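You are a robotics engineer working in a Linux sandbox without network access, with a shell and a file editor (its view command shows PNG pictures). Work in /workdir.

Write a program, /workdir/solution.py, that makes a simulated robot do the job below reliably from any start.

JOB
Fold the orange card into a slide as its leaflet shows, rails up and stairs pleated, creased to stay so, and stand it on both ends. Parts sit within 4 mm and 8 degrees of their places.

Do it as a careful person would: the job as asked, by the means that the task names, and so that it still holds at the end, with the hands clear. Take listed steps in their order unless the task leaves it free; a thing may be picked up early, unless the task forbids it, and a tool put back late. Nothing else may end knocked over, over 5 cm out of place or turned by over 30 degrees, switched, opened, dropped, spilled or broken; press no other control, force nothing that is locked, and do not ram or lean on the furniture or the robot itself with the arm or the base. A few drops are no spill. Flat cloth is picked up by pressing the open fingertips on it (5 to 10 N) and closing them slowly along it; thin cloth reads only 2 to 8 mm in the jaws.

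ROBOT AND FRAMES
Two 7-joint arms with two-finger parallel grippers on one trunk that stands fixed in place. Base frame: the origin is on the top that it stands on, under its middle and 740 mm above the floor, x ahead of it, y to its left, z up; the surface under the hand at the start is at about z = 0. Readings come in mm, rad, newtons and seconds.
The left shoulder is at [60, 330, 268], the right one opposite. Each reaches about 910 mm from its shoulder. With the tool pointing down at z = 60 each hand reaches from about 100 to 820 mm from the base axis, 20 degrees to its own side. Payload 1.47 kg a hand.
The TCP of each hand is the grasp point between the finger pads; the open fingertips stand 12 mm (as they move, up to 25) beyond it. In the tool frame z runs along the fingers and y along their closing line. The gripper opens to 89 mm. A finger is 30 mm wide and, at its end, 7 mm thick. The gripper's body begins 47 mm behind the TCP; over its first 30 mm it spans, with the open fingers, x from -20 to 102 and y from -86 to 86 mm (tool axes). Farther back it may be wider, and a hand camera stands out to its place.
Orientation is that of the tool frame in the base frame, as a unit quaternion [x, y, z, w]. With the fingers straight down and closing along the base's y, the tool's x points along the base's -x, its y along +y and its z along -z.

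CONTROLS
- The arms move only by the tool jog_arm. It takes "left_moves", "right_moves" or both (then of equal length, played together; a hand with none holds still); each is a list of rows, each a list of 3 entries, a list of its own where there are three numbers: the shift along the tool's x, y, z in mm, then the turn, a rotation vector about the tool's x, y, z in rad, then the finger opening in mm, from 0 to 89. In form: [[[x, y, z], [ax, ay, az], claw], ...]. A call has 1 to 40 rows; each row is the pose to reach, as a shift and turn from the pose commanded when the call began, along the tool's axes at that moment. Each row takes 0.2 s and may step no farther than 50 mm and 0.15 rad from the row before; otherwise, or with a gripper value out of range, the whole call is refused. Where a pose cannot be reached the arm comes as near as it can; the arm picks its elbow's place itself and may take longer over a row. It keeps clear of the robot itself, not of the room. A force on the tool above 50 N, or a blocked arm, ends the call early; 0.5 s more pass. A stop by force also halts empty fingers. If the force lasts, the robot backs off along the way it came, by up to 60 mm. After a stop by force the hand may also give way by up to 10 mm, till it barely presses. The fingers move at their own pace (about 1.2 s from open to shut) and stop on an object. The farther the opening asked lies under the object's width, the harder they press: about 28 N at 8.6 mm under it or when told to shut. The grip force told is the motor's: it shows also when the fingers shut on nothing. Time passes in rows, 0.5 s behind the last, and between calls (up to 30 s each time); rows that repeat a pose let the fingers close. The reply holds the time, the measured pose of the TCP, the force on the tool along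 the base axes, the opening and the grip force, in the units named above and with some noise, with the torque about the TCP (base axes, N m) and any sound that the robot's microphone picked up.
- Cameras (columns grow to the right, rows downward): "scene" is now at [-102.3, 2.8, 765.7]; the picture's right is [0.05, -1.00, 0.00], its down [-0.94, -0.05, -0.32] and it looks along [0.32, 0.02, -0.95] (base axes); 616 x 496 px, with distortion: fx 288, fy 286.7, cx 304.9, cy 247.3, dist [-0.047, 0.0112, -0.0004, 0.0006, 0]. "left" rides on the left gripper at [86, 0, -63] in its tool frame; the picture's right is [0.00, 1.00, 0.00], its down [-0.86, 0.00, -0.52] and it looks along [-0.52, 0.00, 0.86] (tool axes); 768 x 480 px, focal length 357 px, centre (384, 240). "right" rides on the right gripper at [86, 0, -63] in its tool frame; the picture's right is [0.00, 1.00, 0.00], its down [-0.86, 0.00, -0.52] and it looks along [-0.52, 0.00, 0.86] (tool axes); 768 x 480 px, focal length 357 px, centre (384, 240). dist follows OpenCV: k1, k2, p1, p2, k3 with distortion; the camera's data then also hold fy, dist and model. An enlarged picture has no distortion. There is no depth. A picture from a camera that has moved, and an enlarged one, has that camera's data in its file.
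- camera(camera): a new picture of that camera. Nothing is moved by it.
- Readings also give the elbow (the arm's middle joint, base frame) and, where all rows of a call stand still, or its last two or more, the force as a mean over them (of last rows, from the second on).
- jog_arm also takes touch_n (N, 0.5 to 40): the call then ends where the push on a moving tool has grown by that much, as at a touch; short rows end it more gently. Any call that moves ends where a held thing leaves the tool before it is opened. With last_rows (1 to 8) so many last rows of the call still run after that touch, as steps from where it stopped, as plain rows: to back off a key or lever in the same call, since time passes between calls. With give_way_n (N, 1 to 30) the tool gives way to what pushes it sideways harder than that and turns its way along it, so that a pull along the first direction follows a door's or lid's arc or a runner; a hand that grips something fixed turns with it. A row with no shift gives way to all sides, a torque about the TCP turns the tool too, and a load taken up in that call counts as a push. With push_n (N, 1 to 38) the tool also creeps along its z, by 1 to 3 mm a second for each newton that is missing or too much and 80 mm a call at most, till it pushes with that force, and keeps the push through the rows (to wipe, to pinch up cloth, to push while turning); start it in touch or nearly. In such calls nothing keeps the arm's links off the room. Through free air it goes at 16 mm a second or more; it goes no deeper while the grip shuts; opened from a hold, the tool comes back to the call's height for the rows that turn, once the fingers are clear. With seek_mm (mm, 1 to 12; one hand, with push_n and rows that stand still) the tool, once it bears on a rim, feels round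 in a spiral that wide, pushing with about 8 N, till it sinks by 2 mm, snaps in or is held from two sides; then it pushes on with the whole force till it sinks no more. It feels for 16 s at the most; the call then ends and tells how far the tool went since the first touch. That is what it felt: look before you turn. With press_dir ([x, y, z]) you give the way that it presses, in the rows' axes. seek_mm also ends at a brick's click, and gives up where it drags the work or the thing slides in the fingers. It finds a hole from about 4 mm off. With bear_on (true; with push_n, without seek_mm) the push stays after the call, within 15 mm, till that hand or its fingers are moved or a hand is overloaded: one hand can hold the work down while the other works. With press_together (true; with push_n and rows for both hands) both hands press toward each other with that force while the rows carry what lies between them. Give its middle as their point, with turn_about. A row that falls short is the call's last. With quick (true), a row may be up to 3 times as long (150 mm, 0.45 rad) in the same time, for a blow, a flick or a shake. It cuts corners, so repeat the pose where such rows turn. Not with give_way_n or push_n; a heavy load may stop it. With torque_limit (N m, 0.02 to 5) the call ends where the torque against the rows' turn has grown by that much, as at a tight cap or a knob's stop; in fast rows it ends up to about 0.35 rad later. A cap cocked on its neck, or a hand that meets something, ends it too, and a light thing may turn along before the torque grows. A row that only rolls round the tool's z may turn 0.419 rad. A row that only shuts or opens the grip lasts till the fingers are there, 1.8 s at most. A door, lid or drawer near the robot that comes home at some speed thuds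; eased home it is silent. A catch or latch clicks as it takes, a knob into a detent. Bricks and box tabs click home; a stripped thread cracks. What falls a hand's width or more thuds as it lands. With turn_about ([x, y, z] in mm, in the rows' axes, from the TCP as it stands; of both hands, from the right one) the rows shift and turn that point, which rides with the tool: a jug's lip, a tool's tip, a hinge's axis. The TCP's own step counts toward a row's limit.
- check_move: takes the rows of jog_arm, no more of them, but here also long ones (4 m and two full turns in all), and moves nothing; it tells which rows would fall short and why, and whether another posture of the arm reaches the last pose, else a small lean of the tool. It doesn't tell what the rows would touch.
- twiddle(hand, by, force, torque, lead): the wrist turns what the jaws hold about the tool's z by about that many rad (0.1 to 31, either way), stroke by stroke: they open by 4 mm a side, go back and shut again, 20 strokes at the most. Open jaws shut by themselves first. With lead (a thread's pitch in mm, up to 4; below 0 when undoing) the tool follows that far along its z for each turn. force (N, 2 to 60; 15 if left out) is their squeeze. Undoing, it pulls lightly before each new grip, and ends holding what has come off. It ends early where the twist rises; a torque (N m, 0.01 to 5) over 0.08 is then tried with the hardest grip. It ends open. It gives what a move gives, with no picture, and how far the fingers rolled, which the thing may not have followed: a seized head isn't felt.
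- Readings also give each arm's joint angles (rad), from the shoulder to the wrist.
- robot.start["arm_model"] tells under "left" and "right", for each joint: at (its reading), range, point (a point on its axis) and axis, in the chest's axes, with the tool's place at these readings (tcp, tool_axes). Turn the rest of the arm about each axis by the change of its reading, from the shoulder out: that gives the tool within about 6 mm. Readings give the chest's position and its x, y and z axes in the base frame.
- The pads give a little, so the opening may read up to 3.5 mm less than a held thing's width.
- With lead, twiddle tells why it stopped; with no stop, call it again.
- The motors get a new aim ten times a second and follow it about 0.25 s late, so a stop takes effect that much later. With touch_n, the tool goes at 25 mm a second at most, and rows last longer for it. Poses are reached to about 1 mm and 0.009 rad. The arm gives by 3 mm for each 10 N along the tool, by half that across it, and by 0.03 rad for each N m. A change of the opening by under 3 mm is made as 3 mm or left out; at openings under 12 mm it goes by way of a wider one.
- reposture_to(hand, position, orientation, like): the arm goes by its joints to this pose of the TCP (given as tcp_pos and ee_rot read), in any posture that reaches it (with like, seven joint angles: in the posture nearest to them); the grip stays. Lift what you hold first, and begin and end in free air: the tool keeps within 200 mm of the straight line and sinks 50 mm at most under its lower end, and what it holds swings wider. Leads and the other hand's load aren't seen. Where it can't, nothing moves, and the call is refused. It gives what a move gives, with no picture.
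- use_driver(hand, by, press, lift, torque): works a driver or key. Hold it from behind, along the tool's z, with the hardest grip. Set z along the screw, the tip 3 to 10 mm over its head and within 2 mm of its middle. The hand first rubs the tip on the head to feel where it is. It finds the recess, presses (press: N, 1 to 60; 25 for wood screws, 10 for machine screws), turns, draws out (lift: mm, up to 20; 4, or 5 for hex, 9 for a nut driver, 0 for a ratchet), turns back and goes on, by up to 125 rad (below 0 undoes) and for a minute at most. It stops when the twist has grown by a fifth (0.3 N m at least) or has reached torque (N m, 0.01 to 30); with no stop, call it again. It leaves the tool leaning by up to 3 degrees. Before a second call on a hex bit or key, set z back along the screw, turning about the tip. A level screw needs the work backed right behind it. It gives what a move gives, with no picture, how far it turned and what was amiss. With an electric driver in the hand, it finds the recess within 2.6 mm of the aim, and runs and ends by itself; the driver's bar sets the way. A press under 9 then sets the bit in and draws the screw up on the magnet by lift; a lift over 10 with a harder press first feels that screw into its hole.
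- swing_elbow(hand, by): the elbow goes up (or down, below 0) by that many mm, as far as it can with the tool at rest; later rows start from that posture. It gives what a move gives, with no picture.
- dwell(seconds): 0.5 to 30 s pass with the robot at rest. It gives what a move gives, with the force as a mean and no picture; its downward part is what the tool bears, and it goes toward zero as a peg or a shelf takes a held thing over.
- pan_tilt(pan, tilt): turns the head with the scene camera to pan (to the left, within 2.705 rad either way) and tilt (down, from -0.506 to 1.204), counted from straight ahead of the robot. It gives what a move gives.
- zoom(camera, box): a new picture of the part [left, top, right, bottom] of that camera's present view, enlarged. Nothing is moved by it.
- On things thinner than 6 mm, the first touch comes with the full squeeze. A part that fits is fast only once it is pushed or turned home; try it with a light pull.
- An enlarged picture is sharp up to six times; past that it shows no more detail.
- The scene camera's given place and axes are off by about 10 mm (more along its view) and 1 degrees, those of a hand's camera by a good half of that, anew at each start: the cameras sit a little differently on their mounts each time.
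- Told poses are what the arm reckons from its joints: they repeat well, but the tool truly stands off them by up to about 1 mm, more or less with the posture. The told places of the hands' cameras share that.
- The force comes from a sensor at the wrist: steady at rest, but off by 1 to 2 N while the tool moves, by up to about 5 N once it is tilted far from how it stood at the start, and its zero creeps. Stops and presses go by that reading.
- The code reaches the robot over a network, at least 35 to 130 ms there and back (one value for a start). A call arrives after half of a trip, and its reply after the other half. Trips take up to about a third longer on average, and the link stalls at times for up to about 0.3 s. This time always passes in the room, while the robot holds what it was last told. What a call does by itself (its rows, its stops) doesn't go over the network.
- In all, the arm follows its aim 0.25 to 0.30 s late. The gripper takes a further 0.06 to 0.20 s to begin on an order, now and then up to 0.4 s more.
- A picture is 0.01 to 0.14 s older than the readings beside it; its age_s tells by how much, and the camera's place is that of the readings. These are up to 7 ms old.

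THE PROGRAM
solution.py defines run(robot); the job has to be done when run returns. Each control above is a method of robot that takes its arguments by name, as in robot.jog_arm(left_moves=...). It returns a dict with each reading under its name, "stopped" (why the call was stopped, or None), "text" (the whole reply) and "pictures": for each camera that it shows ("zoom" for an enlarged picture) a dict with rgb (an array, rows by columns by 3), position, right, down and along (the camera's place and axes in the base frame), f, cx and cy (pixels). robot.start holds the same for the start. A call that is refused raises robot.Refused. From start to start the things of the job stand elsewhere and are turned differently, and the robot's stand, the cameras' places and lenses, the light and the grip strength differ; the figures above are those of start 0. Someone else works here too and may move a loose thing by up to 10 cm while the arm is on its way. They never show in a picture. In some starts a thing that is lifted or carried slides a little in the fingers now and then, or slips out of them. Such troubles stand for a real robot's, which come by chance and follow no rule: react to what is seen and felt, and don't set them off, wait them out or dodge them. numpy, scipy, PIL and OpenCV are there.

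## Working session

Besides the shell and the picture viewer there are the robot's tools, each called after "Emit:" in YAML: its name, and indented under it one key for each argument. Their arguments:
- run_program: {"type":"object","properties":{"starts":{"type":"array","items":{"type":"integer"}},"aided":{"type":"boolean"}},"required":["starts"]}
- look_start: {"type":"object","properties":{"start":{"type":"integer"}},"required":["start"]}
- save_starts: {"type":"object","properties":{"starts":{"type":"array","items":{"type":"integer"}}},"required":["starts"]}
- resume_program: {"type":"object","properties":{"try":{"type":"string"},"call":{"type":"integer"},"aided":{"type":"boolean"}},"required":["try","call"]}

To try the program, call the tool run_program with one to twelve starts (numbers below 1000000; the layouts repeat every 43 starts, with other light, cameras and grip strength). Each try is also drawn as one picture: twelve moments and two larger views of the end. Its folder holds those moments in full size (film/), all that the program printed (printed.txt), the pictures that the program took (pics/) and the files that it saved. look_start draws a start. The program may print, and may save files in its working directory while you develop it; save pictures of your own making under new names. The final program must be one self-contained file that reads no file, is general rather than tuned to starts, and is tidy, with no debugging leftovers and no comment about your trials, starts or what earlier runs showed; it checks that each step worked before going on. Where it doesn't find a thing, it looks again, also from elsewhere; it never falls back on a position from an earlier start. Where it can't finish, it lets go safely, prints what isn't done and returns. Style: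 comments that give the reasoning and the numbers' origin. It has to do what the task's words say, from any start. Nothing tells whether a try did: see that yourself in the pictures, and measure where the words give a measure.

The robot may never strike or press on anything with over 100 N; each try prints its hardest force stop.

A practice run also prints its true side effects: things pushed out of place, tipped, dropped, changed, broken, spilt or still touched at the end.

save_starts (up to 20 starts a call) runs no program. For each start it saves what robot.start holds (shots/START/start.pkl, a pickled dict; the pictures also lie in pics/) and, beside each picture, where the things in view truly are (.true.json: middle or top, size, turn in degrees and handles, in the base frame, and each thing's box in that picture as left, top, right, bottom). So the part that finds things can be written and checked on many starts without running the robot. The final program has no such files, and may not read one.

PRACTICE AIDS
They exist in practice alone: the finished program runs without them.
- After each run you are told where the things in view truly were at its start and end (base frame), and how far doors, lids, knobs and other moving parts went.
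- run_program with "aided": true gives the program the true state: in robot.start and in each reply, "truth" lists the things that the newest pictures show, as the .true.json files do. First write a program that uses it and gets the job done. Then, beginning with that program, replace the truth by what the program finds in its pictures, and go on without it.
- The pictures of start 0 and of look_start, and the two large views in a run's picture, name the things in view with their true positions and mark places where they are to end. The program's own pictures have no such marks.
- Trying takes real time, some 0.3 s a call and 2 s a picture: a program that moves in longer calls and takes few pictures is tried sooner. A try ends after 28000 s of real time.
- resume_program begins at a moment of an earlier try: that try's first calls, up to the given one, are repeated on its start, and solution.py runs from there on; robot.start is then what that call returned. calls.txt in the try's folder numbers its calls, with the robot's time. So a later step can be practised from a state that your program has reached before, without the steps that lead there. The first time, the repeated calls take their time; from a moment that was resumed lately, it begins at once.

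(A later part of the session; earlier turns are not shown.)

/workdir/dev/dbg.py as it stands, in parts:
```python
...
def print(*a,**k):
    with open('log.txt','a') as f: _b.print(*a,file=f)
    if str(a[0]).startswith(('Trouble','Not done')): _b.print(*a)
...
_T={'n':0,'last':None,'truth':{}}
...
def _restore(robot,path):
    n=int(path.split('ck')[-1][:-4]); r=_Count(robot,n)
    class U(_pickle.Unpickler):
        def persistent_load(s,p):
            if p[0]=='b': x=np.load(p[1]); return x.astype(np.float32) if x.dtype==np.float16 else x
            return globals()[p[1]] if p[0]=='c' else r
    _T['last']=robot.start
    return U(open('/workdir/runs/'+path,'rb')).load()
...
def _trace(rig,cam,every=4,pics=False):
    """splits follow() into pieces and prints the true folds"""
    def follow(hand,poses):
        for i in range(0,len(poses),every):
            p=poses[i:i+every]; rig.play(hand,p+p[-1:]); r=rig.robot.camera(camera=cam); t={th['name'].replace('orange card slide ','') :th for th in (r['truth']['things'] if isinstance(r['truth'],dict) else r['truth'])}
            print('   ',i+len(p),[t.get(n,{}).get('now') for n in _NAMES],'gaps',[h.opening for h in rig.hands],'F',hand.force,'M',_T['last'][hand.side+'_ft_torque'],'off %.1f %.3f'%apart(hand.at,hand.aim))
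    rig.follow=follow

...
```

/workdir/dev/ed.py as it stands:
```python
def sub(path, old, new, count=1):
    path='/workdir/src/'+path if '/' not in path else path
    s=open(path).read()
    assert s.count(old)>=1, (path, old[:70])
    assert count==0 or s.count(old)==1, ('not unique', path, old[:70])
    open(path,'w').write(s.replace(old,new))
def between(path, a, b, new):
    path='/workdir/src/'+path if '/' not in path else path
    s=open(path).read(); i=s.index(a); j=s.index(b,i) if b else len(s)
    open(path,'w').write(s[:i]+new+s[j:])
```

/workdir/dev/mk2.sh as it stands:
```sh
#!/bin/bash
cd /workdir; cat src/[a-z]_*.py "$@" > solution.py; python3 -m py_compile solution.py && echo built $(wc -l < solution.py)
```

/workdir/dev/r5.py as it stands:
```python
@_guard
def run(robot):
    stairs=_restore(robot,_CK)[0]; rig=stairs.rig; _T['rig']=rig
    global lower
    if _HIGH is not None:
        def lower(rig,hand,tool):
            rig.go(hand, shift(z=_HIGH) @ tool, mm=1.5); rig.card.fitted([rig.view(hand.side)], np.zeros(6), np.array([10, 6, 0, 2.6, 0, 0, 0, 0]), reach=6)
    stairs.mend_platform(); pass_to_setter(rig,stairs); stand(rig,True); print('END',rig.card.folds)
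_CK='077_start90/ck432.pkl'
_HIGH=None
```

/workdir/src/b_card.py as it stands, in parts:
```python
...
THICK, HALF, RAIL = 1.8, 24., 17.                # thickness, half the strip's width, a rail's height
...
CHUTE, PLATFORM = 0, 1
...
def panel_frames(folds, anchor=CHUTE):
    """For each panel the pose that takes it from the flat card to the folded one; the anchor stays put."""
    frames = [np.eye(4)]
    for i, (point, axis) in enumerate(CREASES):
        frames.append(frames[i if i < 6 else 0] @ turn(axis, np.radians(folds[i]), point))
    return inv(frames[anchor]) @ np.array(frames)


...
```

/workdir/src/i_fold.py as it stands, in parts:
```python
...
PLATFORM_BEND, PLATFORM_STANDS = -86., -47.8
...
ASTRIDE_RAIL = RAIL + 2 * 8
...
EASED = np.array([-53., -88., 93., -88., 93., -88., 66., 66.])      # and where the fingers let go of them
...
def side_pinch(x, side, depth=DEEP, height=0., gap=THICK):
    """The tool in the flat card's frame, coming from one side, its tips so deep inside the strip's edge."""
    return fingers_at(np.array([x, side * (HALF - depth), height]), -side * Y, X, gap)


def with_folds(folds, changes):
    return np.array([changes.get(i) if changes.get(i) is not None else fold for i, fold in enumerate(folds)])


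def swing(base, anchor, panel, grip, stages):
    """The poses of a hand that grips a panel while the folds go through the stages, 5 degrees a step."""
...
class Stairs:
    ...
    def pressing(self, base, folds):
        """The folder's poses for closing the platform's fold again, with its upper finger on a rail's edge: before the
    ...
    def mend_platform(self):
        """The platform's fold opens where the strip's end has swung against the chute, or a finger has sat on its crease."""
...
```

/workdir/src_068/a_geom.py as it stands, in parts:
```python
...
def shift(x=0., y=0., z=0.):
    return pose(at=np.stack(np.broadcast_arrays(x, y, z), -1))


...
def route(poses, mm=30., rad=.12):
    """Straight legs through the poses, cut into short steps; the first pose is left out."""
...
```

```bash
cd /workdir && cat src/a_geom.py src/c_arm.py src/d_room.py
```

```text
"""Fold the orange card into a slide and stand it on the table.

The flat card cannot be pinched off the table, so one hand shoves it until the chute's foot juts over the
table's open edge, where the first hand takes it by its faces. It is folded in the air, in the leaflet's
order: the second hand raises both rails and bends the platform, keeps hold of the platform while the first
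hand pleats the stairs, and stands the slide on a free spot. Before and after each step a model of the card
is fitted to the pictures.

Lengths are in mm, fold angles in degrees, all other angles in rad. Poses are 4 x 4 matrices.
"""
import itertools
from contextlib import suppress

import cv2
import numpy as np
from scipy import ndimage
from scipy.linalg import block_diag
from scipy.spatial.transform import Rotation

SIDES = ('left', 'right')
X, Y, Z = np.eye(3)


class Trouble(Exception):
    """A step did not work out."""


class Missed(Trouble):
    """The fingers shut on nothing."""


class NoWay(Trouble):
    """An arm cannot get where it should; nothing has gone wrong with the card."""


# ------------------------------------------------------------------------------------------------ poses

def unit(v):
    v = np.asarray(v, float)
    return v / np.linalg.norm(v, axis=-1, keepdims=True)


def pose(rot=np.eye(3), at=(0, 0, 0)):
    rot, at = np.asarray(rot, float), np.asarray(at, float)
    out = np.zeros(np.broadcast_shapes(rot.shape[:-2], at.shape[:-1]) + (4, 4))
    out[..., :3, :3], out[..., :3, 3], out[..., 3, 3] = rot, at, 1
    return out


def shift(x=0., y=0., z=0.):
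    return pose(at=np.stack(np.broadcast_arrays(x, y, z), -1))


def turn(axis, angle, through=(0, 0, 0)):
    """A turn by angle (a number or an array of them) about the line along axis through a point."""
    vectors = np.multiply.outer(angle, unit(axis))
    rot = Rotation.from_rotvec(vectors.reshape(-1, 3)).as_matrix().reshape(vectors.shape + (3,))
    return pose(rot, through - rot @ np.asarray(through, float))


def twist(v):
    """The pose made of a shift v[:3] and a rotation vector v[3:]."""
    return pose(Rotation.from_rotvec(v[..., 3:]).as_matrix(), v[..., :3])


def rotvec(frame):
    return Rotation.from_matrix(frame[..., :3, :3]).as_rotvec()


def inv(frame):
    rot = np.swapaxes(frame[..., :3, :3], -1, -2)
    return pose(rot, -(rot @ frame[..., :3, 3:])[..., 0])


def apply(frame, points):
    return points @ np.swapaxes(frame[..., :3, :3], -1, -2) + frame[..., None, :3, 3]


def apart(a, b):
    """Distance and angle between two poses."""
    step = inv(a) @ b
    return np.linalg.norm(step[..., :3, 3], axis=-1), np.linalg.norm(rotvec(step), axis=-1)


def route(poses, mm=30., rad=.12):
    """Straight legs through the poses, cut into short steps; the first pose is left out."""
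    steps = []
    for a, b in zip(poses, poses[1:]):
        far, wide = apart(a, b)
        count = int(max(1, np.ceil(far.max() / mm), np.ceil(wide.max() / rad)))
        spin = rotvec(inv(a) @ b)
        for s in np.arange(1, count + 1) / count:
            steps.append(pose(at=s * (b - a)[..., :3, 3]) @ a @ pose(Rotation.from_rotvec(s * spin).as_matrix()))
    return steps


def on_table(x, y, yaw, z=0.):
    return shift(x, y, z) @ turn(Z, yaw)


def heading(frame):
    return np.arctan2(frame[..., 1, 0], frame[..., 0, 0])


def wrap(angle):
    return (angle + np.pi) % (2 * np.pi) - np.pi


def at_height(frame, z):
    return shift(z=z - frame[..., 2, 3]) @ frame


# --------------------------------------------------------------------------------------- arms and hands

def tip(gap):
    """How far the fingertips stand beyond the TCP: they swing on 55 mm links (12 mm open, 24.5 mm shut)."""
    return np.sqrt(55 ** 2 - (gap / 2 - 9) ** 2) - 29.9


def fingers_at(point, along, camera, gap=THICK):
    """The tool's pose with the fingertips at point, the fingers along along and the camera towards camera."""
    return pose(np.c_[camera, np.cross(along, camera), along], point - tip(gap) * np.asarray(along))


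FINGER_BALLS = 8


def hand_balls(gap):
    """Balls in the tool's frame that cover the gripper as pictures show it; the fingers' come first."""
    y, z = gap / 2, tip(gap)
    pairs = [(-8, y + 4, z - 6, 7), (8, y + 4, z - 6, 7), (0, y + 7, z - 22, 15), (0, y + 13, z - 46, 16),
             (0, 42 + .28 * gap, -62, 20), (0, 22, -80, 33), (0, 20, -120, 37)]
    return np.array([(x, s * y, z, r) for x, y, z, r in pairs for s in (1, -1)]
                    + [(94, 0, -77, 29), (60, 0, -105, 22), (-45, 0, -98, 26), (0, 0, -165, 44)])


# Balls on the right arm's links: (joint that carries it, x, y, z, radius), from the shoulder with all joints at zero.
# The left arm is its mirror image.
LINK_BALLS = np.array([(1, 0, 0, 0, 56), (1, 0, 88, 0, 56), (1, 0, 88, 55, 54), (1, 0, 75, 105, 52), (1, 0, 15, 125, 56),
                       (1, 0, 0, 175, 52), (2, 15, -15, 230, 56),
                       (3, 52, 25, 293, 50), (3, 52, -55, 293, 52), (3, -5, -50, 365, 48), (3, -25, 0, 390, 52),
                       (3, -25, 0, 445, 50),
                       (4, -25, 0, 505, 50), (4, -25, 0, 570, 55), (4, -25, 38, 635, 45), (4, -25, -38, 635, 45),
                       (5, -101, 0, 625, 45), (5, -101, 0, 670, 45)])
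SHOULDER, UPPER_ARM, WRIST = 5, 7, 14       # so many balls make the shoulder and the upper arm; here the wrist begins
JOINT_ROOM = .08                # kept free at both ends of each joint's range


class Arm:
    """Kinematics of one arm from robot.start, for many postures at once."""

    def __init__(self, start, side):
        model = start['arm_model'][side]
        frame = pose(np.transpose(start['chest axes']), start['chest position'])
        points, axes = [], []
        for point, axis, reading in zip(model['point'], model['axis'], model['at']):
            points.append(apply(frame, np.array([point]))[0])
            axes.append(unit(frame[:3, :3] @ axis))
            frame = frame @ turn(axis, -reading, point)
        self.points, self.axes = np.array(points), np.array(axes)
        self.zero = frame @ pose(Rotation.from_matrix(np.transpose(model['tool_axes'])).as_matrix(), model['tcp'])
        self.low, self.high = np.transpose(model['range'])
        self.centres = self.points[1] + LINK_BALLS[:, 1:4] * (1, 1 if side == 'right' else -1, 1)
        self.cross = np.array([np.cross(np.eye(3), axis) for axis in self.axes])

    def links(self, q):
        q = np.asarray(q)[..., None, None]
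        rot = np.eye(3) + np.sin(q) * self.cross + (1 - np.cos(q)) * (self.cross @ self.cross)
        frames = pose(rot, self.points - (rot @ self.points[:, :, None])[..., 0])
        for i in range(1, 7):
            frames[..., i, :, :] = frames[..., i - 1, :, :] @ frames[..., i, :, :]
        return frames

    def tool(self, q):
        return self.links(q)[..., 6, :, :] @ self.zero

    def seeds(self, count, random):
        return random.uniform(self.low + .3, self.high - .3, (count, 7))

    def room(self, q):
        """How far each joint may still go."""
        return np.minimum(q - self.low, self.high - q) - JOINT_ROOM

    def solve(self, goal, q, rounds):
        """Least-motion steps from q towards goal, as jog_arm takes them. Gives the postures and the miss in mm."""
        for count in range(rounds + 1):
            frames = self.links(q)
            tool = frames[..., 6, :, :] @ self.zero
            spin = np.cross(tool[..., :3, :3], goal[..., :3, :3], axis=-2).sum(-1) / 2
            error = np.concatenate([(goal - tool)[..., :3, 3] / 300, spin], -1)     # 300 mm weigh as much as 1 rad
            if count == rounds:
                flipped = (tool[..., :3, :3] * goal[..., :3, :3]).sum((-1, -2)) < 1
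                return q, 300 * (np.linalg.norm(error, axis=-1) + flipped)
            axes = (frames[..., :3, :3] @ self.axes[:, :, None])[..., 0]
            levers = tool[..., None, :3, 3] - apply(frames, self.points[:, None])[..., 0, :]
            rates = np.concatenate([np.cross(axes, levers) / 300, axes], -1)
            damping = (1e-4 + .05 * (error ** 2).sum(-1))[..., None, None] * np.eye(6)
            step = (rates @ np.linalg.solve(np.swapaxes(rates, -1, -2) @ rates + damping, error[..., None]))[..., 0]
            q = np.clip(q + step / np.maximum(1, abs(step).max(-1, keepdims=True) / .4), self.low, self.high)

    def track(self, q, path):
        """The postures (path's steps, starts, 7) in which the tool follows path from each of q, and how much
        room is left to the joints' ends; that is negative where it cannot follow, or only by a sudden swing."""
        postures, room = [], np.full(len(q), np.inf)
        for goal in path:
            new, miss = self.solve(goal, q, 3)
            room = np.minimum(room, self.room(new).min(-1))
            room[(miss > 1) | (abs(new - q).max(-1) > .5)] = -1
            postures.append(q := new)
        return np.array(postures), room

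    def balls(self, q, carried):
        """Centres and radii of the balls on the links, followed by those that ride on the tool."""
        frames = self.links(q)
        own = apply(frames[..., LINK_BALLS[:, 0], :, :], self.centres[:, None])[..., 0, :]
        riding = apply(frames[..., 6, :, :] @ self.zero, carried[:, :3])
        return np.concatenate([own, riding], -2), np.r_[LINK_BALLS[:, 4], carried[:, 3]]


def ball_gaps(centres, radii, others, other_radii):
    """The smallest gap between two sets of balls."""
    squares = ((centres ** 2).sum(-1)[..., None] + (others ** 2).sum(-1)[..., None, :]
               - 2 * centres @ np.swapaxes(others, -1, -2))
    return (np.sqrt(np.maximum(squares, 0)) - radii[:, None] - other_radii).min((-1, -2))


# ------------------------------------------------------------------------------------------------- room

CELL = 4.
GRID = np.stack(np.meshgrid(np.arange(-800, 800, CELL), np.arange(-900, 900, CELL), [0.], indexing='ij'), -1)[:, :, 0]
CLUTTER = 280.          # the tallest thing on the table is the leaflet, 265 mm
TOYS = 125.             # more than the toys on their holders are high, and than the holders reach beyond them
HOVER = 350.            # a hand that points down clears it with its TCP this high
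DEPTH = 800.            # the table from its open edge to the wall
SPACE = 8.              # spacing of the table of distances
MARGIN = 12.            # the least clearance of a planned way; half of it is for the cameras' error
# The robot's own stand as upright boxes with round corners, measured in side views:
# middle (x, y), half the sides (x, y) without the corners, the corners' radius, foot and top.
STAND = [(0, 0, 0, 0, 50, 0, 50), (0, 0, 0, 0, 36, 0, 82), (-16, 0, 85, 21, 4, 82, 107), (-70, 0, 0, 0, 25, 82, 120)]
STAND += [(-.27 * (z - 95), 0, 16, 12, 4, z, z + 30) for z in range(100, 680, 30)]              # the leaning mast
for _y in (330, -330):      # each arm's foot (as stout as check_move takes it to be), its column and its plugs
    STAND += [(60, _y, 0, 0, 67, 0, 100), (60, _y, 0, 0, 52, 0, 230), (25, _y, 35, 0, 26, 15, 75)]
HEAD = (-150, 0, 20, 0, 66, 684, 850)
# Balls that roughly fill the stand, to tell what it hides from a camera.
STAND_BALLS = np.array([(x + dx, y, z, wide + radius + 3) for x, y, long, wide, radius, foot, top in STAND
                        for dx in np.linspace(wide - long, long - wide, 1 + (long - wide) // 12)
                        for z in np.arange(foot + 10, top, 25)])


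def cell_of(points):
    return (points[..., :2] - GRID[0, 0, :2]) / CELL


def patch_sizes(mask):
    """For each cell the side of a square as large as the patch of the mask that it belongs to."""
    labels, _ = ndimage.label(mask)
    return mask * CELL * np.sqrt(np.bincount(labels.ravel()))[labels]


class Room:
    """Where the table is bare, where it ends, and how far any point is from all that must not be touched.

    A place up to the leaflet's height is free if some view shows bare table through it, or bare table lies under it."""

    def __init__(self, views, covered=False):
        """covered marks the cells under the card."""
        # The cells round the stand's feet are hidden by the robot itself.
        feet = np.linalg.norm(GRID, axis=-1) < 130
        for y in (330, -330):
            feet |= np.linalg.norm(GRID - (60, y, 0), axis=-1) < 110
        covered = ndimage.binary_dilation(covered & np.ones_like(feet), iterations=2)
        grounds, toys = [], np.zeros_like(feet)
        for view in views:
            wood, orange = view.wood_and_orange()
            ground = ndimage.binary_opening(wood | orange & covered, iterations=2)
            # The leaflet's drawings are as warm as wood, but small.
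            grounds.append(ground & (patch_sizes(ground) > 130))
            # An orange toy has wood round most of its rim, and an orange drawing has paper.
            spots, count = ndimage.label(ndimage.binary_opening(orange & ~covered, iterations=2))
            rim = (spots > 0) & ~ndimage.binary_erosion(spots)
            votes = ndimage.binary_dilation(grounds[-1], iterations=2) - .4
            toys |= np.bincount(spots[rim], votes[rim], count + 1)[spots] > 0
        # So are the door and far furniture, but they do not hang together with the table.
        wood = np.any(grounds, 0)
        labels, _ = ndimage.label(wood | feet)
        wood &= labels == np.bincount(labels[wood], minlength=1).argmax()
        if wood.sum() * CELL ** 2 < 300 ** 2:
            raise Trouble('the table is not to be seen')

        # The robot is mounted at the table's open side, so that is the nearest edge; the wall is at the opposite one.
        hull = cv2.convexHull(GRID[wood & ~covered][:, :2].astype(np.float32))[:, 0]
        angles = np.radians(np.arange(0, 360, .2))
        normals = np.c_[np.cos(angles), np.sin(angles)]
        extent = (hull @ normals.T).max(0)
        self.outward, self.edge = np.r_[normals[extent.argmin()], 0], extent.min()

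        self.bare = wood | feet | covered
        blocked = ndimage.binary_opening(~self.bare & (self.beyond_edge(GRID) < -16), iterations=2)
        # Toys lie on holders of the table's own wood, so the table counts as taken all round anything orange.
        toys = cv2.distanceTransform(np.uint8(~toys), cv2.DIST_L2, 0) * CELL < TOYS
        step = round(SPACE / CELL)
        plan = GRID[::step, ::step, None].astype(np.float32)
        z = np.arange(-120, 1000, SPACE, dtype=np.float32)
        field = np.maximum(DEPTH + self.beyond_edge(plan), 0 * z).astype(np.float32)
        grounds = [ndimage.binary_erosion(ground & wood).astype(np.float32) for ground in grounds]
        for level in np.arange(0, CLUTTER, 20, dtype=np.float32):
            solid = blocked.copy()
            for view, ground in zip(views, grounds):
                eye = view.frame[:3, 3]
                behind = eye + (GRID - eye) * eye[2] / max(eye[2] - level, 1)
                solid &= view.sample(ground, cell_of(behind)[..., ::-1]) < 1
            solid |= toys & (level < TOYS)
            sideways = CELL * cv2.distanceTransform(np.uint8(~solid), cv2.DIST_L2, 0)[::step, ::step, None]
            field = np.minimum(field, np.hypot(sideways, np.maximum(abs(z - level - 10) - 10, 0)))
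        for x, y, long, wide, radius, foot, top in STAND + [HEAD]:
            sideways = np.linalg.norm(np.maximum(abs(plan[..., :2] - np.float32([x, y])) - np.float32([long, wide]), 0), axis=-1)
            outside = np.hypot(np.maximum(sideways - radius, 0), np.maximum(0, np.maximum(foot - z, z - top)))
            field = np.minimum(field, outside + np.minimum(outside, MARGIN / 2))    # no camera is needed to place the stand
        self.field, self.corner = field, np.r_[GRID[0, 0, :2], z[0]]

    def beyond_edge(self, points):
        return points @ self.outward - self.edge

    def to_things(self, points):
        """Distance to the things on the table, the wall and the robot's stand."""
        index = ((points - self.corner) / SPACE).reshape(-1, 3).T
        return ndimage.map_coordinates(self.field, index, order=1, mode='nearest').reshape(points.shape[:-1])

    def to_table(self, points):
        return np.hypot(np.maximum(self.beyond_edge(points), 0), np.maximum(points[..., 2], 0))
```

```bash
cd /workdir && cat > dev/r6.py <<'E'

@_guard
def run(robot):
    stairs=_restore(robot,_CK)[0]; rig=stairs.rig; _T['rig']=rig
    _trace(rig,stairs.holder.side,2)
    stairs.mend_platform(); print('END',rig.card.folds)
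_CK='077_start90/ck432.pkl'
E
dev/mk2.sh dev/dbg.py dev/r6.py; cat src/f_rig.py
```

```text
built 2023
# ----------------------------------------------------------------------------------------------- moving

NOWHERE = shift(z=-5000)        # the frame of a card that is yet to be found


class Hand:
    def __init__(self, start, side):
        self.side, self.sign, self.arm = side, 1 if side == 'left' else -1, Arm(start, side)
        self.parked = np.full(7, np.inf)

    def read(self, reply):
        key = self.side + '_'
        self.at = pose(Rotation.from_quat(reply[key + 'ee_rot']).as_matrix(), reply[key + 'tcp_pos'])
        self.q = np.array(reply[key + 'joint angles'])
        self.force = np.array(reply[key + 'ft_force'])
        self.opening = reply[key + 'finger_gap']

    def balls(self):
        return np.column_stack(self.arm.balls(self.q, hand_balls(self.opening)))


def best_worth(postures):
    return postures[0][0] if postures else -np.inf


class Rig:
    """The robot's controls in terms of poses, with ways that keep clear of the room."""

    def __init__(self, robot):
        self.robot, self.room, self.card = robot, None, Card(NOWHERE)
        self.hands = [Hand(robot.start, side) for side in SIDES]
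        # The errors of the cameras' told places are those of the robot's description.
        self.cameras = {'scene': Camera(12, 1.), 'left': Camera(6, .6), 'right': Camera(6, .6)}
        self.cameras['scene'].wood = commonest(warmth(robot.start['pictures']['scene']['rgb']), .34, .95)
        self.random = np.random.default_rng(0)
        self.note(robot.start)
        for hand in self.hands:
            hand.aim, hand.gap = hand.at, min(89., hand.opening)

    def other(self, hand):
        return self.hands[hand is self.hands[0]]

    def load(self, holder):
        """Balls of the card if that hand holds it, in its tool's frame; with None, if it is on the table."""
        if self.card.holder is not holder:
            return np.zeros((0, 4))
        return moved(self.card.frame, card_balls(self.card.folds, self.card.anchor))

    def note(self, reply):
        for hand in self.hands:
            hand.read(reply)
            if reply.get('stopped'):        # after a stop both arms go on from where they are
                hand.aim = hand.at
        return (reply.get('stopped') or '').split('\n')[0]

    def play(self, hand, poses, gap=None, **options):
        """Plays one row a pose. Gives why it was stopped, or ''."""
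        hand.gap = hand.gap if gap is None else float(gap)
        for first in range(0, len(poses), 40):
            batch = poses[first:first + 40]
            steps = [inv(hand.aim) @ goal for goal in batch]
            rows = [[step[:3, 3].tolist(), rotvec(step).tolist(), hand.gap] for step in steps]
            hand.aim = batch[-1]
            stopped = self.note(self.robot.jog_arm(**{hand.side + '_moves': rows}, **options))
            if stopped:
                return stopped
        return ''

    def go(self, hand, *poses, mm=30., rad=.12, gap=None):
        """Goes straight through the poses and makes sure that the hand got there."""
        stopped = self.play(hand, route([hand.aim, *poses], mm, rad) + [poses[-1]], gap)
        far, wide = apart(hand.at, poses[-1])
        if stopped:
            raise Trouble(f'the {hand.side} hand was stopped: {stopped}')
        if far > 5 or wide > .05:
            hand.aim = hand.at
            raise NoWay(f'the {hand.side} hand fell short by {far:.0f} mm and {wide:.2f} rad')

    def follow(self, hand, poses):
        """Plays the poses against whatever the card sets against them."""
        stopped = self.play(hand, poses + poses[-1:])
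        if stopped:
            raise Trouble(f'the {hand.side} hand was stopped: {stopped}')

    def grip(self, hand, gap):
        # A row that only works the fingers lasts till they are there; the second lets them settle.
        self.play(hand, [hand.aim] * 2, gap)

    def pinch(self, hand):
        self.grip(hand, 0)
        return self.holds(hand)

    def take_hold(self, hand, before, pinch, gap, mm=12.):
        self.go(hand, before, gap=gap)
        self.go(hand, pinch, mm=mm)
        if not self.pinch(hand):
            self.go(hand, before, gap=gap)
            raise Missed(f'the {hand.side} fingers missed the card')

    @staticmethod
    def holds(hand):
        """The opening reads 2 mm on the card and 0 on nothing."""
        return 1 < hand.opening < 4

    def wait(self, seconds):
        self.note(self.robot.dwell(seconds=seconds))

    def settle(self):
        """With both hands free of each other, takes their measured poses as the base of the next rows."""
        self.wait(.5)
        for hand in self.hands:
            hand.aim = hand.at

    def view(self, name):
        picture = self.robot.camera(camera=name)['pictures'][name]
        balls = np.vstack([STAND_BALLS] + [hand.balls() for hand in self.hands])
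        return View(picture, self.cameras[name], balls, {hand: hand.at for hand in self.hands})

    def clearance(self, hand, q, gap, working=False):
        """The least distance of arm, hand and load from room and robot in each posture of q.

        At work, the hand is meant to come close to the table, the card and the other hand."""
        own = hand_balls(gap)
        centres, radii = hand.arm.balls(q, np.vstack([own, self.load(hand)]))
        links, mate = len(LINK_BALLS), self.other(hand)
        solid = np.r_[UPPER_ARM:links, links + FINGER_BALLS:links + len(own)] if working else np.r_[UPPER_ARM:len(radii)]
        others = mate.balls()[:links] if working else np.vstack([mate.balls(), moved(mate.at, self.load(mate)), self.load(None)])
        return np.min([(self.room.to_things(centres[..., SHOULDER:, :]) - radii[SHOULDER:]).min(-1),
                       (self.room.to_table(centres[..., solid, :]) - radii[solid]).min(-1),
                       ball_gaps(centres[..., WRIST:, :], radii[WRIST:], centres[..., :UPPER_ARM, :], radii[:UPPER_ARM]),
                       ball_gaps(centres, radii, others[:, :3], others[:, 3])], 0)

    def postures(self, hand, poses, gap, seeds=40, like=None):
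        """Postures at the first pose from which the hand can jog through the rest, as (worth, posture), best first."""
        arm = hand.arm
        q = np.vstack([hand.q if like is None else like, arm.seeds(seeds, self.random)])
        q, miss = arm.solve(poses[0], q, 30)
        q = q[miss < .5]
        worth = self.worth(hand, q, [poses[0]] + route(poses, 40, .15), gap) - 1.5 * abs(q - hand.q).sum(-1)
        return [(worth[i], q[i]) for i in np.argsort(-worth) if worth[i] > -np.inf]

    def worth(self, hand, q, path, gap):
        """How well the hand can jog along path from each of the postures; minus infinity where it cannot."""
        ways, room = hand.arm.track(q, path)
        clear = np.zeros(len(q))
        clear[room > 0] = self.clearance(hand, ways[:, room > 0], gap, working=True).min(0)
        # Clearance counts up to 40 mm and the joints' room up to 0.3 rad.
        return np.where(clear > MARGIN / 2, np.minimum(clear, 40) + 60 * np.minimum(room, .3), -np.inf)

    def leaning(self, hand, q):
        """The turn that would set the held card level, in each posture."""
        normal = (hand.arm.tool(q) @ self.card.frame)[..., :3, 2]
        return unit(np.cross(normal, Z) + 1e-9) * np.arccos(np.clip(normal[..., 2:], -1, 1))

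    def joint_way(self, hand, goal, level):
        """Postures that lead to goal on straight lines of the joints, clear of everything; None if none are found.

        Trees of such lines grow from both ends towards random postures till they meet. With level, the held card
        keeps within 25 degrees of it."""
        at_ends = self.clearance(hand, np.array([hand.q, goal]), hand.gap)
        if at_ends[1] < 0:
            return None
        needed = min(2 * MARGIN, at_ends.min() - 2)

        def free(a, b):
            a, b = np.broadcast_arrays(a, b)
            good = np.ones(len(a), bool)
            # A coarse pass weeds out most lines cheaply; the fine one looks every 0.04 rad.
            for count in (5, int(abs(b - a).max(initial=0) / .04) + 2):
                if good.any():
                    q = a[good] + np.linspace(0, 1, count)[:, None, None] * (b - a)[good]
                    steady = np.linalg.norm(self.leaning(hand, q), axis=-1).max(0) < np.radians(25) if level else True
                    good[good] = steady & (self.clearance(hand, q, hand.gap).min(0) > needed)
            return good

        def nearest(tree, postures):
            return np.linalg.norm(np.array([way[-1] for way in tree]) - postures[:, None], axis=-1).argmin(1)

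        def straightened(way):
            ahead = np.flatnonzero(free(way[0], np.array(way[1:])) | (np.arange(len(way) - 1) == 0))[-1] + 1
            return [way[ahead]] + (straightened(way[ahead:]) if ahead < len(way) - 1 else [])

        trees, new = ([[hand.q]], [[goal]]), [[goal]]
        for count in range(60):
            tree = trees[count % 2]
            ends = np.array([way[-1] for way in new]).reshape(-1, 7)
            mates = [tree[i] for i in nearest(tree, ends)]
            for i in np.flatnonzero(free(ends, np.array([way[-1] for way in mates]).reshape(-1, 7)))[:1]:
                return straightened((mates[i] + new[i][::-1])[::-1 if count % 2 else 1])
            targets = hand.arm.seeds(100, self.random)
            stems = [tree[i] for i in nearest(tree, targets)]
            starts = np.array([way[-1] for way in stems])
            ends = starts + unit(targets - starts) * self.random.uniform(.1, 1., (len(stems), 1))
            if level:
                tools = hand.arm.tool(ends)
                tools[:, :3, :3] = Rotation.from_rotvec(self.leaning(hand, ends)).as_matrix() @ tools[:, :3, :3]
                ends = np.clip(hand.arm.solve(tools, ends, 2)[0], hand.arm.low + JOINT_ROOM, hand.arm.high - JOINT_ROOM)
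            new = [stems[i] + [ends[i]] for i in np.flatnonzero(free(starts, ends))]
            tree += new
        return None

    def travel(self, hand, goals, level=False):
        """Takes the arm by its joints to the first of the postures to which there is a way."""
        for goal in goals:
            way = self.joint_way(hand, goal, level)
            if way is None:
                continue
            try:
                for a, b in zip([hand.q] + way, way):
                    # In pieces of 0.6 rad the tool keeps near a straight line, so reposture_to makes no way of its own.
                    for q in np.linspace(a, b, int(np.ceil(abs(b - a).max() / .6 - .01)) + 1)[1:]:
                        self.repose(hand, q)
                return
            except self.robot.Refused:
                continue
        raise NoWay(f'the {hand.side} arm finds no clear way')

    def repose(self, hand, q, halvings=3):
        goal = hand.arm.tool(q)
        try:
            stopped = self.note(self.robot.reposture_to(
                hand=hand.side, position=goal[:3, 3].tolist(), like=q.tolist(),
                orientation=Rotation.from_matrix(goal[:3, :3]).as_quat().tolist()))
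        except self.robot.Refused:
            # Where two joints' axes are nearly in line it finds only short ways.
            if not halvings:
                raise
            for part in ((hand.q + q) / 2, q):
                self.repose(hand, part, halvings - 1)
            return
        if stopped:
            raise Trouble(f'the {hand.side} arm was stopped on its way: {stopped}')
        hand.aim = goal

    def reach(self, hand, poses, gap, like=None):
        """Brings the hand to the first pose, in a posture from which it can jog through the rest."""
        if gap != hand.gap:
            self.grip(hand, gap)
        options = self.postures(hand, poses, gap, 120, like)
        self.travel(hand, [q for _, q in options[:6]])
        self.go(hand, poses[0])

    def park(self, hand):
        """Stands the upper arm upright, with the shoulder's bulge turned outward and the hand hanging some 400 mm out
        and up: clear of the table, of the head's view and of the other arm's way. Next to a wall the forearm is raised."""
        if abs(hand.q - hand.parked).max() < .1:
            return
        bulge, outward, raised = np.transpose(list(itertools.product((2.6, -2.6), np.radians(np.arange(-55, 150, 20)), (0, 1))))
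        q = [0, .15, 0, 1.55, 0, 1.6, np.clip(hand.q[6], -2.5, 2.5)] + np.outer(raised, [0, 0, 0, -.85, 0, -.9, 0])
        q[:, :3:2] = hand.sign * np.sign(hand.arm.axes[0, 2]) * np.c_[bulge, wrap(outward - bulge)]
        clear = np.where(hand.arm.room(q).min(-1) > 0, self.clearance(hand, q, hand.gap), 0)
        worth = np.minimum(clear, 60) - np.where(raised, 4 + abs(outward - .45), 5 * abs(outward - .45)) + bulge
        self.travel(hand, [q[i] for i in np.argsort(-worth) if clear[i] > MARGIN][:6])
        hand.parked = hand.q
```

Emit:
resume_program:
  try: "077_start90"
  call: 432
  aided: true

```text
start 90: the program ran to its end; ended at 1012 s after 29 calls; force stops 0; side effects: card slide platform is still touched; picture: runs/080_start90/film.png
truly, at the start (base frame, mm): orange card slide middle [221.0, 336.0, 1.0], turned 11.0 degrees; slide leaflet middle [274.0, -44.0, 133.0], turned -133.0 degrees; orange card slide far rail middle [216.0, 368.0, 1.0], turned to 0.0 degrees (shut 92.0, open 0.0)
truly, at the end (base frame, mm): orange card slide middle [354.0, 121.0, 472.0], turned 1.0 degrees; orange card slide platform middle [423.0, 122.0, 538.0], turned to -53.8 degrees (shut -42.0, open 0.0); orange card slide top riser middle [446.0, 122.0, 524.0], turned to -86.3 degrees (shut -94.0, open 0.0); orange card slide upper tread middle [461.0, 122.0, 511.0], turned to 90.3 degrees (shut 94.0, open 0.0); orange card slide far rail middle [348.0, 146.0, 478.0], turned to 85.1 degrees (shut 92.0, open 0.0); orange card slide middle riser middle [477.0, 122.0, 498.0], turned to -84.5 degrees (shut -94.0, open 0.0); orange card slide near rail middle [348.0, 97.0, 478.0], turned to 88.5 degrees (shut 92.0, open 0.0); orange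 card slide lower tread middle [494.0, 122.0, 487.0], turned to 88.3 degrees (shut 94.0, open 0.0); orange card slide bottom riser middle [511.0, 122.0, 475.0], turned to -83.5 degrees (shut -94.0, open 0.0)
truly, parts that move: orange card slide far rail turns from 92 (shut) to 0 (open) degrees: 0 at the start, 0 to 87 on the way, 85.1 at the end; orange card slide platform turns from -42 (shut) to 0 (open) degrees: -46.6 at the start, -81.3 to -46.6 on the way, -53.8 at the end; orange card slide top riser turns from -94 (shut) to 0 (open) degrees: -86.4 at the start, -86.4 to -86.3 on the way, -86.3 at the end; orange card slide upper tread turns from 94 (shut) to 0 (open) degrees: 90.3 at the start, 90.3 to 90.3 on the way, 90.3 at the end; orange card slide middle riser turns from -94 (shut) to 0 (open) degrees: -84.6 at the start, -84.6 to -84.5 on the way, -84.5 at the end; orange card slide bottom riser turns from -94 (shut) to 0 (open) degrees: -83.5 at the start, -83.5 to -83.5 on the way, -83.5 at the end; orange card slide lower tread turns from 94 (shut) to 0 (open) degrees: 88.3 at the start, 88.3 to 88.3 on the way, 88.3 at the end; orange card slide near rail turns from 92 (shut) to 0 (open) degrees: 88.5 at the start, 88.5 to 88.5 on the way, 88.5 at the end
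```

```bash
cd /workdir && cat runs/080*/log.txt | cut -c1-200
```

```text
> mend_platform [] t975 call 432
    2 [-50.9, -86.3, 90.3, -84.5, 88.3, -83.5, 86.5, 88.5] gaps [32.8, 2.0] F [-0.6 -0.9 -1.6] M [-0.24, 0.02, 0.1] off 0.3 0.005
    4 [-59.4, -86.3, 90.3, -84.5, 88.3, -83.5, 86.4, 88.5] gaps [32.8, 2.0] F [-0.7 -0.9 -1.2] M [-0.19, 0.02, 0.09] off 0.3 0.004
    6 [-68.0, -86.3, 90.3, -84.5, 88.3, -83.5, 86.0, 88.5] gaps [32.8, 2.0] F [-1.1 -1.  -1.3] M [-0.2, 0.02, 0.13] off 0.2 0.006
    8 [-76.8, -86.3, 90.3, -84.5, 88.3, -83.5, 85.7, 88.5] gaps [32.8, 2.0] F [-0.4 -0.9 -1.3] M [-0.2, 0.02, 0.04] off 0.7 0.004
    9 [-81.3, -86.3, 90.3, -84.5, 88.3, -83.5, 85.4, 88.5] gaps [32.8, 2.0] F [-1.2 -0.9 -1.7] M [-0.25, 0.02, 0.14] off 0.5 0.005
    2 [-71.3, -86.3, 90.3, -84.5, 88.3, -83.5, 85.1, 88.5] gaps [32.8, 2.0] F [-0.7 -0.9 -1.4] M [-0.22, 0.02, 0.1] off 0.6 0.002
    4 [-61.5, -86.3, 90.3, -84.5, 88.3, -83.5, 85.1, 88.5] gaps [32.8, 2.0] F [-0.8 -0.7 -1.2] M [-0.2, 0.03, 0.11] off 0.2 0.003
    6 [-53.8, -86.3, 90.3, -84.5, 88.3, -83.5, 85.1, 88.5] gaps [32.8, 2.0] F [-0.5 -0.6 -1.5] M [-0.21, 0.02, 0.08] off 0.6 0.006
    8 [-53.8, -86.3, 90.3, -84.5, 88.3, -83.5, 85.1, 88.5] gaps [32.8, 2.0] F [-0.6 -0.8 -1.8] M [-0.28, 0.02, 0.09] off 1.0 0.003
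    10 [-53.8, -86.3, 90.3, -84.5, 88.3, -83.5, 85.1, 88.5] gaps [32.8, 2.0] F [-0.4 -1.  -1.2] M [-0.18, 0.02, 0.08] off 0.5 0.006
    12 [-53.8, -86.3, 90.3, -84.5, 88.3, -83.5, 85.1, 88.5] gaps [32.8, 2.0] F [-0.6 -1.  -1.2] M [-0.19, 0.01, 0.09] off 0.6 0.006
    14 [-53.8, -86.3, 90.3, -84.5, 88.3, -83.5, 85.1, 88.5] gaps [32.8, 2.0] F [-0.4 -1.  -1.3] M [-0.19, 0.02, 0.07] off 0.9 0.005
 fit1 t1011 n2 match 0.98 moved [ 0.3 -0.1 -0.8] [-0.  -0.3 -0.1] chute err [ 0.4 -0.3 -0. ] end err [ 0.3  1.1 -0.6]
     folds [-54.2 -85.7  90.  -84.4  88.2 -83.   86.4  86.2] true [-53.8, -86.3, 90.3, -84.5, 88.3, -83.5, 85.1, 88.5]
END [-54.2 -85.7  90.  -84.4  88.2 -83.   86.4  86.2]
```

```bash
cd /workdir && python3 - <<'E'
import sys; sys.path.insert(0,'dev')
from ed import *
between('i_fold.py','    def pressing(self, base, folds):','    def mend_platform(self):','''    def pressing(self, base, folds):
        """The folder's poses for closing the platform's fold again, with its upper finger on a rail's edge: before the
        card, astride the rail with 8 mm to spare, pressing, and easing off. A rail that is dragged outward stays open,
        but inward it springs back; so the finger moves 3 mm inward while it presses."""
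        spare, bearing = (side_pinch(110, self.side, 10, RAIL + mm - ASTRIDE_RAIL / 2, ASTRIDE_RAIL) for mm in (8, 0))
        over, eased = (with_folds(folds, {0: angle}) for angle in (PLATFORM_BEND + 3, EASED[0]))
        start, end = (base @ panel_frames(stage, PLATFORM)[CHUTE] for stage in (folds, eased))
        down = [start @ bearing] + swing(base, PLATFORM, CHUTE, bearing, [folds, over])
        inward = bearing @ shift(z=3)
        off = end @ shift(z=8) @ inward
        return (start @ spare @ shift(z=-45), start @ spare, list(down @ shift(z=np.linspace(0, 3, len(down)))),
                swing(base, PLATFORM, CHUTE, inward, [over, eased]) + [off] * 3 + route([off, off @ shift(z=-45)], mm=10))

''')
E
dev/mk2.sh dev/dbg.py dev/r5.py; cat src/e_view.py
```

```text
built 2027
# ----------------------------------------------------------------------------------------------- seeing

def warmth(rgb):
    """Red over blue, which shadow does not change. By lamp and camera it is 0.4 to 0.75 for the table's wood; floor,
    leaflet and robot lie 0.25 to 0.45 under that, and the card 0.8 over it."""
    return np.log((rgb[..., 0] + 6.) / (rgb[..., 2] + 6.))


def commonest(values, low, high):
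    counts, edges = np.histogram(values, np.arange(low, high, .02))
    return edges[ndimage.uniform_filter1d(counts, 3, mode='constant').argmax()] + .01


class Camera:
    """How a camera truly sits on its mount, as far as the pictures so far tell, and how warm wood looks to it."""

    def __init__(self, mm, degrees):
        self.offset, self.wood = np.zeros(6), None
        self.cover = np.diag(np.repeat([mm, np.radians(degrees)], 3) ** 2)


class View:
    """One picture without distortion, with the balls that may hide things in it and the hands' poses."""

    def __init__(self, picture, camera, balls, hands):
        self.camera, self.balls, self.hands = camera, balls, hands
        self.told = pose(np.c_[picture['right'], picture['down'], picture['along']], picture['position'])
        self.focal = np.array([picture['f'], picture.get('fy') or picture['f']])
        self.centre = np.array([picture['cx'], picture['cy']]) - .5
        rgb = picture['rgb']
        if picture.get('dist') is not None:
            matrix = np.vstack([np.c_[np.diag(self.focal), self.centre], Z])
            rgb = cv2.undistort(rgb, matrix, np.array(picture['dist'], float))
        self.rgb = cv2.GaussianBlur(rgb.astype(np.float32), (0, 0), .7)
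        self.warmth = warmth(self.rgb)

    @property
    def frame(self):
        return self.told @ twist(self.camera.offset)

    def pixels(self, local):
        """Where points given in the camera's own frame show."""
        return self.centre + self.focal * local[..., :2] / np.maximum(local[..., 2:], 1e-3)

    def project(self, points):
        return self.pixels(apply(inv(self.frame), points))

    def inside(self, pixels, border=2):
        return ((pixels > border) & (pixels < np.array(self.warmth.shape[::-1]) - 1 - border)).all(-1)

    def hidden(self, points, slack):
        """Whether a ball of the robot, grown by slack, stands between the camera and each point."""
        eye = self.frame[:3, 3]
        offsets, radii = self.balls[:, :3] - eye, self.balls[:, 3] + slack
        far = np.linalg.norm(points - eye, axis=-1, keepdims=True)
        along, squares = (points - eye) / far @ offsets.T, (offsets ** 2).sum(-1)
        housing = squares < (radii + 10) ** 2
        return (~housing & (along > 0) & (along < far + radii / 2) & (squares - along ** 2 < radii ** 2)).any(-1)

    @staticmethod
    def sample(image, pixels):
        pixels = np.clip(pixels, -10, 10000).astype(np.float32)
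        return cv2.remap(image, pixels[..., 0], pixels[..., 1], cv2.INTER_LINEAR, borderMode=cv2.BORDER_REPLICATE)

    def from_above(self):
        """The warmth of each cell of the table's plane."""
        pixels = self.project(GRID)
        return np.where(self.inside(pixels, 4), self.sample(self.warmth, pixels), -9)

    def wood_and_orange(self):
        excess = self.from_above() - self.camera.wood
        return (excess > -.14) & (excess < .4), excess >= .4


RIM = rim_points(5.)
PRISMS = np.array([np.vstack([corners + Z * THICK / 2, corners - Z * THICK / 2]) for corners in PANELS])


def outline_points(view, panels):
    """The points of the card's rims that make its outline in the view; panels are poses in the camera's frame.

    Gives their panels, their places on the flat card, and the outline's outward direction in the picture."""
    panel, place, along, _ = RIM

    def local(points):
        return apply(panels[panel], points[:, None])[:, 0]

    tangent = view.pixels(local(place + along)) - view.pixels(local(place))
    normal = unit(tangent[:, ::-1] * (1, -1) + 1e-9)
    # Either side of a rim may be outline, and then it is the edge of that face which lies farther out.
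    outer = np.sign(((view.pixels(local(place + Z)) - view.pixels(local(place))) * normal).sum(-1))[:, None] * Z * THICK / 2
    ahead = local(place)[:, 2] > 25
    panel, place, normal = np.tile(panel, 2), np.vstack([place + outer, place - outer]), np.vstack([normal, -normal])
    pixels = view.pixels(local(place))
    drawn = np.zeros(view.warmth.shape, np.uint8)
    for corners in apply(panels, PRISMS):
        hull = cv2.convexHull(np.int32(8 * np.clip(view.pixels(corners), -20000, 20000)))
        cv2.fillConvexPoly(drawn, hull, 1, shift=3)
    keep = np.tile(ahead, 2) & view.inside(pixels, 4)
    keep &= ~view.sample(drawn, pixels[:, None] + normal[:, None] * np.array([[2.], [5.]])).any(1)
    keep &= ~view.hidden(apply(view.frame, local(place)), 2.)
    return panel[keep], place[keep], normal[keep]


def find_edges(view, pixels, normal, reach):
    """How far along each normal, within its reach (in pixels), orange ends, and how clearly it does."""
    steps = reach[:, None] * np.linspace(-1.5, 1.5, 49)
    across = pixels[:, None] + steps[..., None] * normal[:, None]
    excess = view.sample(view.warmth, across) - view.camera.wood
    # Close under a lamp the card's red runs into the camera's ceiling, which takes up to 0.5 off its warmth.
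    excess += .3 * np.clip((view.sample(view.rgb, across)[..., 0] - 220) / 35, 0, 1)
    orange = np.clip((excess - .25) / .3, 0, 1)
    drop = ndimage.correlate1d(orange, np.repeat([1, 0, -1], [7, 1, 7]) / 7, axis=1, mode='nearest')
    best = (drop * np.exp(-np.linspace(-1.5, 1.5, 49) ** 2 / 2))[:, 8:-8].argmax(1) + 8
    rows = np.arange(len(best))
    found = steps[rows, best]
    # Warmth is no linear measure in a blurred edge. The share of the card's colour in 6 pixels across it is.
    for _ in range(2):
        across = found[:, None] + np.linspace(-3, 3, 13)
        rgb = view.sample(view.rgb, pixels[:, None] + across[..., None] * normal[:, None])
        contrast = rgb[:, 0] - rgb[:, -1]
        share = ((rgb - rgb[:, -1:]) * contrast[:, None]).sum(-1) / ((contrast ** 2).sum(-1, keepdims=True) + 1)
        found = found + np.clip(6 * (share[:, 1:] + share[:, :-1]).mean(1) / 2 - 3, -1.5, 1.5)
    return found, np.clip(2 * drop[rows, best] - .4, 0, 1)


class Card:
    """The card as it is believed to be. frame is the pose of the anchor panel, in the holder's tool frame if any."""

    def __init__(self, frame, folds=FLAT, anchor=CHUTE, holder=None):
        self.frame, self.folds, self.anchor, self.holder = frame, np.array(folds, float), anchor, holder
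        self.match, self.merit, self.mounts = 0., -np.inf, []

    def panels(self):
        """The panels' poses in the room, as the holder stands now."""
        return (self.holder.at if self.holder else np.eye(4)) @ self.frame @ panel_frames(self.folds, self.anchor)

    def shadow(self, eye=1e5 * Z):
        """The cells of the table that the card hides from eye."""
        corners = apply(self.panels(), PRISMS)
        mask = np.zeros(GRID.shape[:2], np.uint8)
        for behind in eye + (corners - eye) * eye[2] / (eye[2] - corners[..., 2:]):
            cv2.fillConvexPoly(mask, cv2.convexHull(np.int32(16 * cell_of(behind)[:, ::-1])), 1, shift=4)
        return mask > 0

    def sought(self, view, near=np.zeros(3)):
        """Slides the card, which lies about the origin, over the table at every heading, as it would look near a place.

        Orange inside its outline and wood around count for it, and the reverse against it; what is hidden does not
        count. Gives the card where it scores best, and that score (up to 1)."""
        wood, orange = view.wood_and_orange()
        signed = orange.astype(np.float32) - wood
        window = tuple(slice(middle - 55, middle + 56) for middle in np.round(cell_of(np.zeros(3))).astype(int))
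        found = []
        for yaw in np.radians(np.arange(0, 360, 3)):
            card = Card(turn(Z, yaw) @ self.frame, self.folds, self.anchor)
            inner = card.shadow(view.frame[:3, 3] - near)[window]
            ring = ndimage.binary_dilation(inner, iterations=4) & ~inner
            score = cv2.filter2D(signed, -1, np.float32(inner / inner.sum() - ring / ring.sum()) / 2)
            cell = np.unravel_index(score.argmax(), score.shape)
            found.append((Card(shift(*GRID[cell]) @ card.frame, self.folds, self.anchor), score[cell]))
        return max(found, key=lambda entry: entry[1])

    def fitted(self, views, sway, bend=0., reach=12.):
        """Fits the card's outline to the views, along with the errors of their cameras' mounts.

        sway (a shift and a turn in the card's axes) and bend (the folds) tell how far off it may be, and reach
        how far in mm its edges are looked for. The result's match is the share of the outline that was found; its
        merit also counts how much of it shows, to tell rival shapes apart. learn() keeps the cameras' errors."""
        cameras = list(dict.fromkeys(view.camera for view in views))
        slots = {camera: slice(14 + 6 * i, 20 + 6 * i) for i, camera in enumerate(cameras)}
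        root = block_diag(np.diag(np.r_[sway, bend * np.ones(8)]), *[np.linalg.cholesky(c.cover) for c in cameras])
        pivot = shift(*PANELS[self.anchor].mean(0))

        def card_at(x):
            change = root @ x
            return Card(self.frame @ pivot @ twist(change[:6]) @ inv(pivot), self.folds + change[6:14], self.anchor, self.holder)

        def panels_at(x):
            card, change = card_at(x), root @ x
            panels = card.frame @ panel_frames(card.folds, card.anchor)
            return [inv(view.frame @ twist(change[slots[view.camera]])) @ view.hands.get(self.holder, np.eye(4)) @ panels
                    for view in views]

        x, unknown = np.zeros(len(root)), np.flatnonzero(np.diag(root))
        for mm in list(np.geomspace(reach, 1.5, 8)) + [1.5]:
            base, nudged = panels_at(x), [panels_at(x + 1e-3 * np.eye(len(x))[i]) for i in unknown]
            parts = []
            for k, view in enumerate(views):
                panel, place, normal = outline_points(view, base[k])
                if not len(panel):
                    continue
                local = apply(np.array([base[k]] + [panels[k] for panels in nudged])[:, panel], place[:, None])[:, :, 0]
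                pixels = view.pixels(local)
                span = np.maximum(3, mm * view.focal[0] / local[0, :, 2])
                found, clear = find_edges(view, pixels[0], normal, span)
                # Neighbours err alike, so a point counts as if it were 1 pixel and 0.6 mm off.
                noise = np.hypot(1, .6 * view.focal[0] / local[0, :, 2])
                parts.append((((pixels[1:] - pixels[0]) * normal).sum(-1).T * 1e3, found, clear, span, noise))
            if not parts:
                return card_at(x)
            rates, found, clear, span, noise = (np.concatenate(column) for column in zip(*parts))
            step = np.zeros(len(unknown))
            for _ in range(4):
                weight = clear / noise ** 2 / (1 + ((found - rates @ step) / (span / 3)) ** 2)
                stiff = rates.T @ (weight[:, None] * rates) + np.eye(len(unknown))
                step = np.linalg.solve(stiff, rates.T @ (weight * found) - x[unknown])
            x[unknown] += step

        card, cover = card_at(x), root[:, unknown] @ np.linalg.inv(stiff) @ root[:, unknown].T
        card.match = np.mean((clear > .3) & (abs(found - rates @ step) < 1.5 * noise))
        card.merit = len(found) * (card.match - .6)
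        card.mounts = [(camera, camera.offset + (root @ x)[slot], cover[slot, slot]) for camera, slot in slots.items()]
        return card

    def learn(self):
        # The arms' told poses are off by up to 1 mm, by posture, so the mounts are never taken as better known.
        for camera, offset, cover in self.mounts:
            camera.offset, camera.cover = offset, cover + Camera(.5, .1).cover
        return self
```

Emit:
resume_program:
  try: "077_start90"
  call: 432
  aided: true

```text
start 90: the program ran to its end; ended at 1059 s after 46 calls; force stops 0; side effects: none; picture: runs/081_start90/film.png
truly, at the start (base frame, mm): orange card slide middle [221.0, 336.0, 1.0], turned 11.0 degrees; slide leaflet middle [274.0, -44.0, 133.0], turned -133.0 degrees; orange card slide far rail middle [216.0, 368.0, 1.0], turned to 0.0 degrees (shut 92.0, open 0.0)
truly, at the end (base frame, mm): orange card slide middle [308.0, 419.0, 48.0], turned 22.0 degrees; orange card slide platform middle [388.0, 452.0, 90.0], turned to -47.8 degrees (shut -42.0, open 0.0); orange card slide top riser middle [407.0, 460.0, 71.0], turned to -82.5 degrees (shut -94.0, open 0.0); orange card slide upper tread middle [419.0, 465.0, 56.0], turned to 90.0 degrees (shut 94.0, open 0.0); orange card slide middle riser middle [433.0, 470.0, 41.0], turned to -82.9 degrees (shut -94.0, open 0.0); orange card slide lower tread middle [446.0, 476.0, 28.0], turned to 88.2 degrees (shut 94.0, open 0.0); orange card slide bottom riser middle [461.0, 482.0, 14.0], turned to -83.4 degrees (shut -94.0, open 0.0); orange card slide far rail middle [295.0, 441.0, 55.0], turned to 83.9 degrees (shut 92.0, open 0.0); orange card slide near rail middle [314.0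, 395.0, 55.0], turned to 88.5 degrees (shut 92.0, open 0.0)
truly, parts that move: orange card slide far rail turns from 92 (shut) to 0 (open) degrees: 0 at the start, 0 to 87 on the way, 83.9 at the end; orange card slide platform turns from -42 (shut) to 0 (open) degrees: -46.6 at the start, -81.3 to -46.6 on the way, -47.8 at the end; orange card slide top riser turns from -94 (shut) to 0 (open) degrees: -86.4 at the start, -86.4 to -82.5 on the way, -82.5 at the end; orange card slide upper tread turns from 94 (shut) to 0 (open) degrees: 90.3 at the start, 90 to 90.3 on the way, 90 at the end; orange card slide middle riser turns from -94 (shut) to 0 (open) degrees: -84.6 at the start, -84.6 to -82.9 on the way, -82.9 at the end; orange card slide bottom riser turns from -94 (shut) to 0 (open) degrees: -83.5 at the start, -83.5 to -83.4 on the way, -83.4 at the end; orange card slide lower tread turns from 94 (shut) to 0 (open) degrees: 88.3 at the start, 88.2 to 88.3 on the way, 88.2 at the end; orange card slide near rail turns from 92 (shut) to 0 (open) degrees: 88.5 at the start, 88.5 to 88.5 on the way, 88.5 at the end
```

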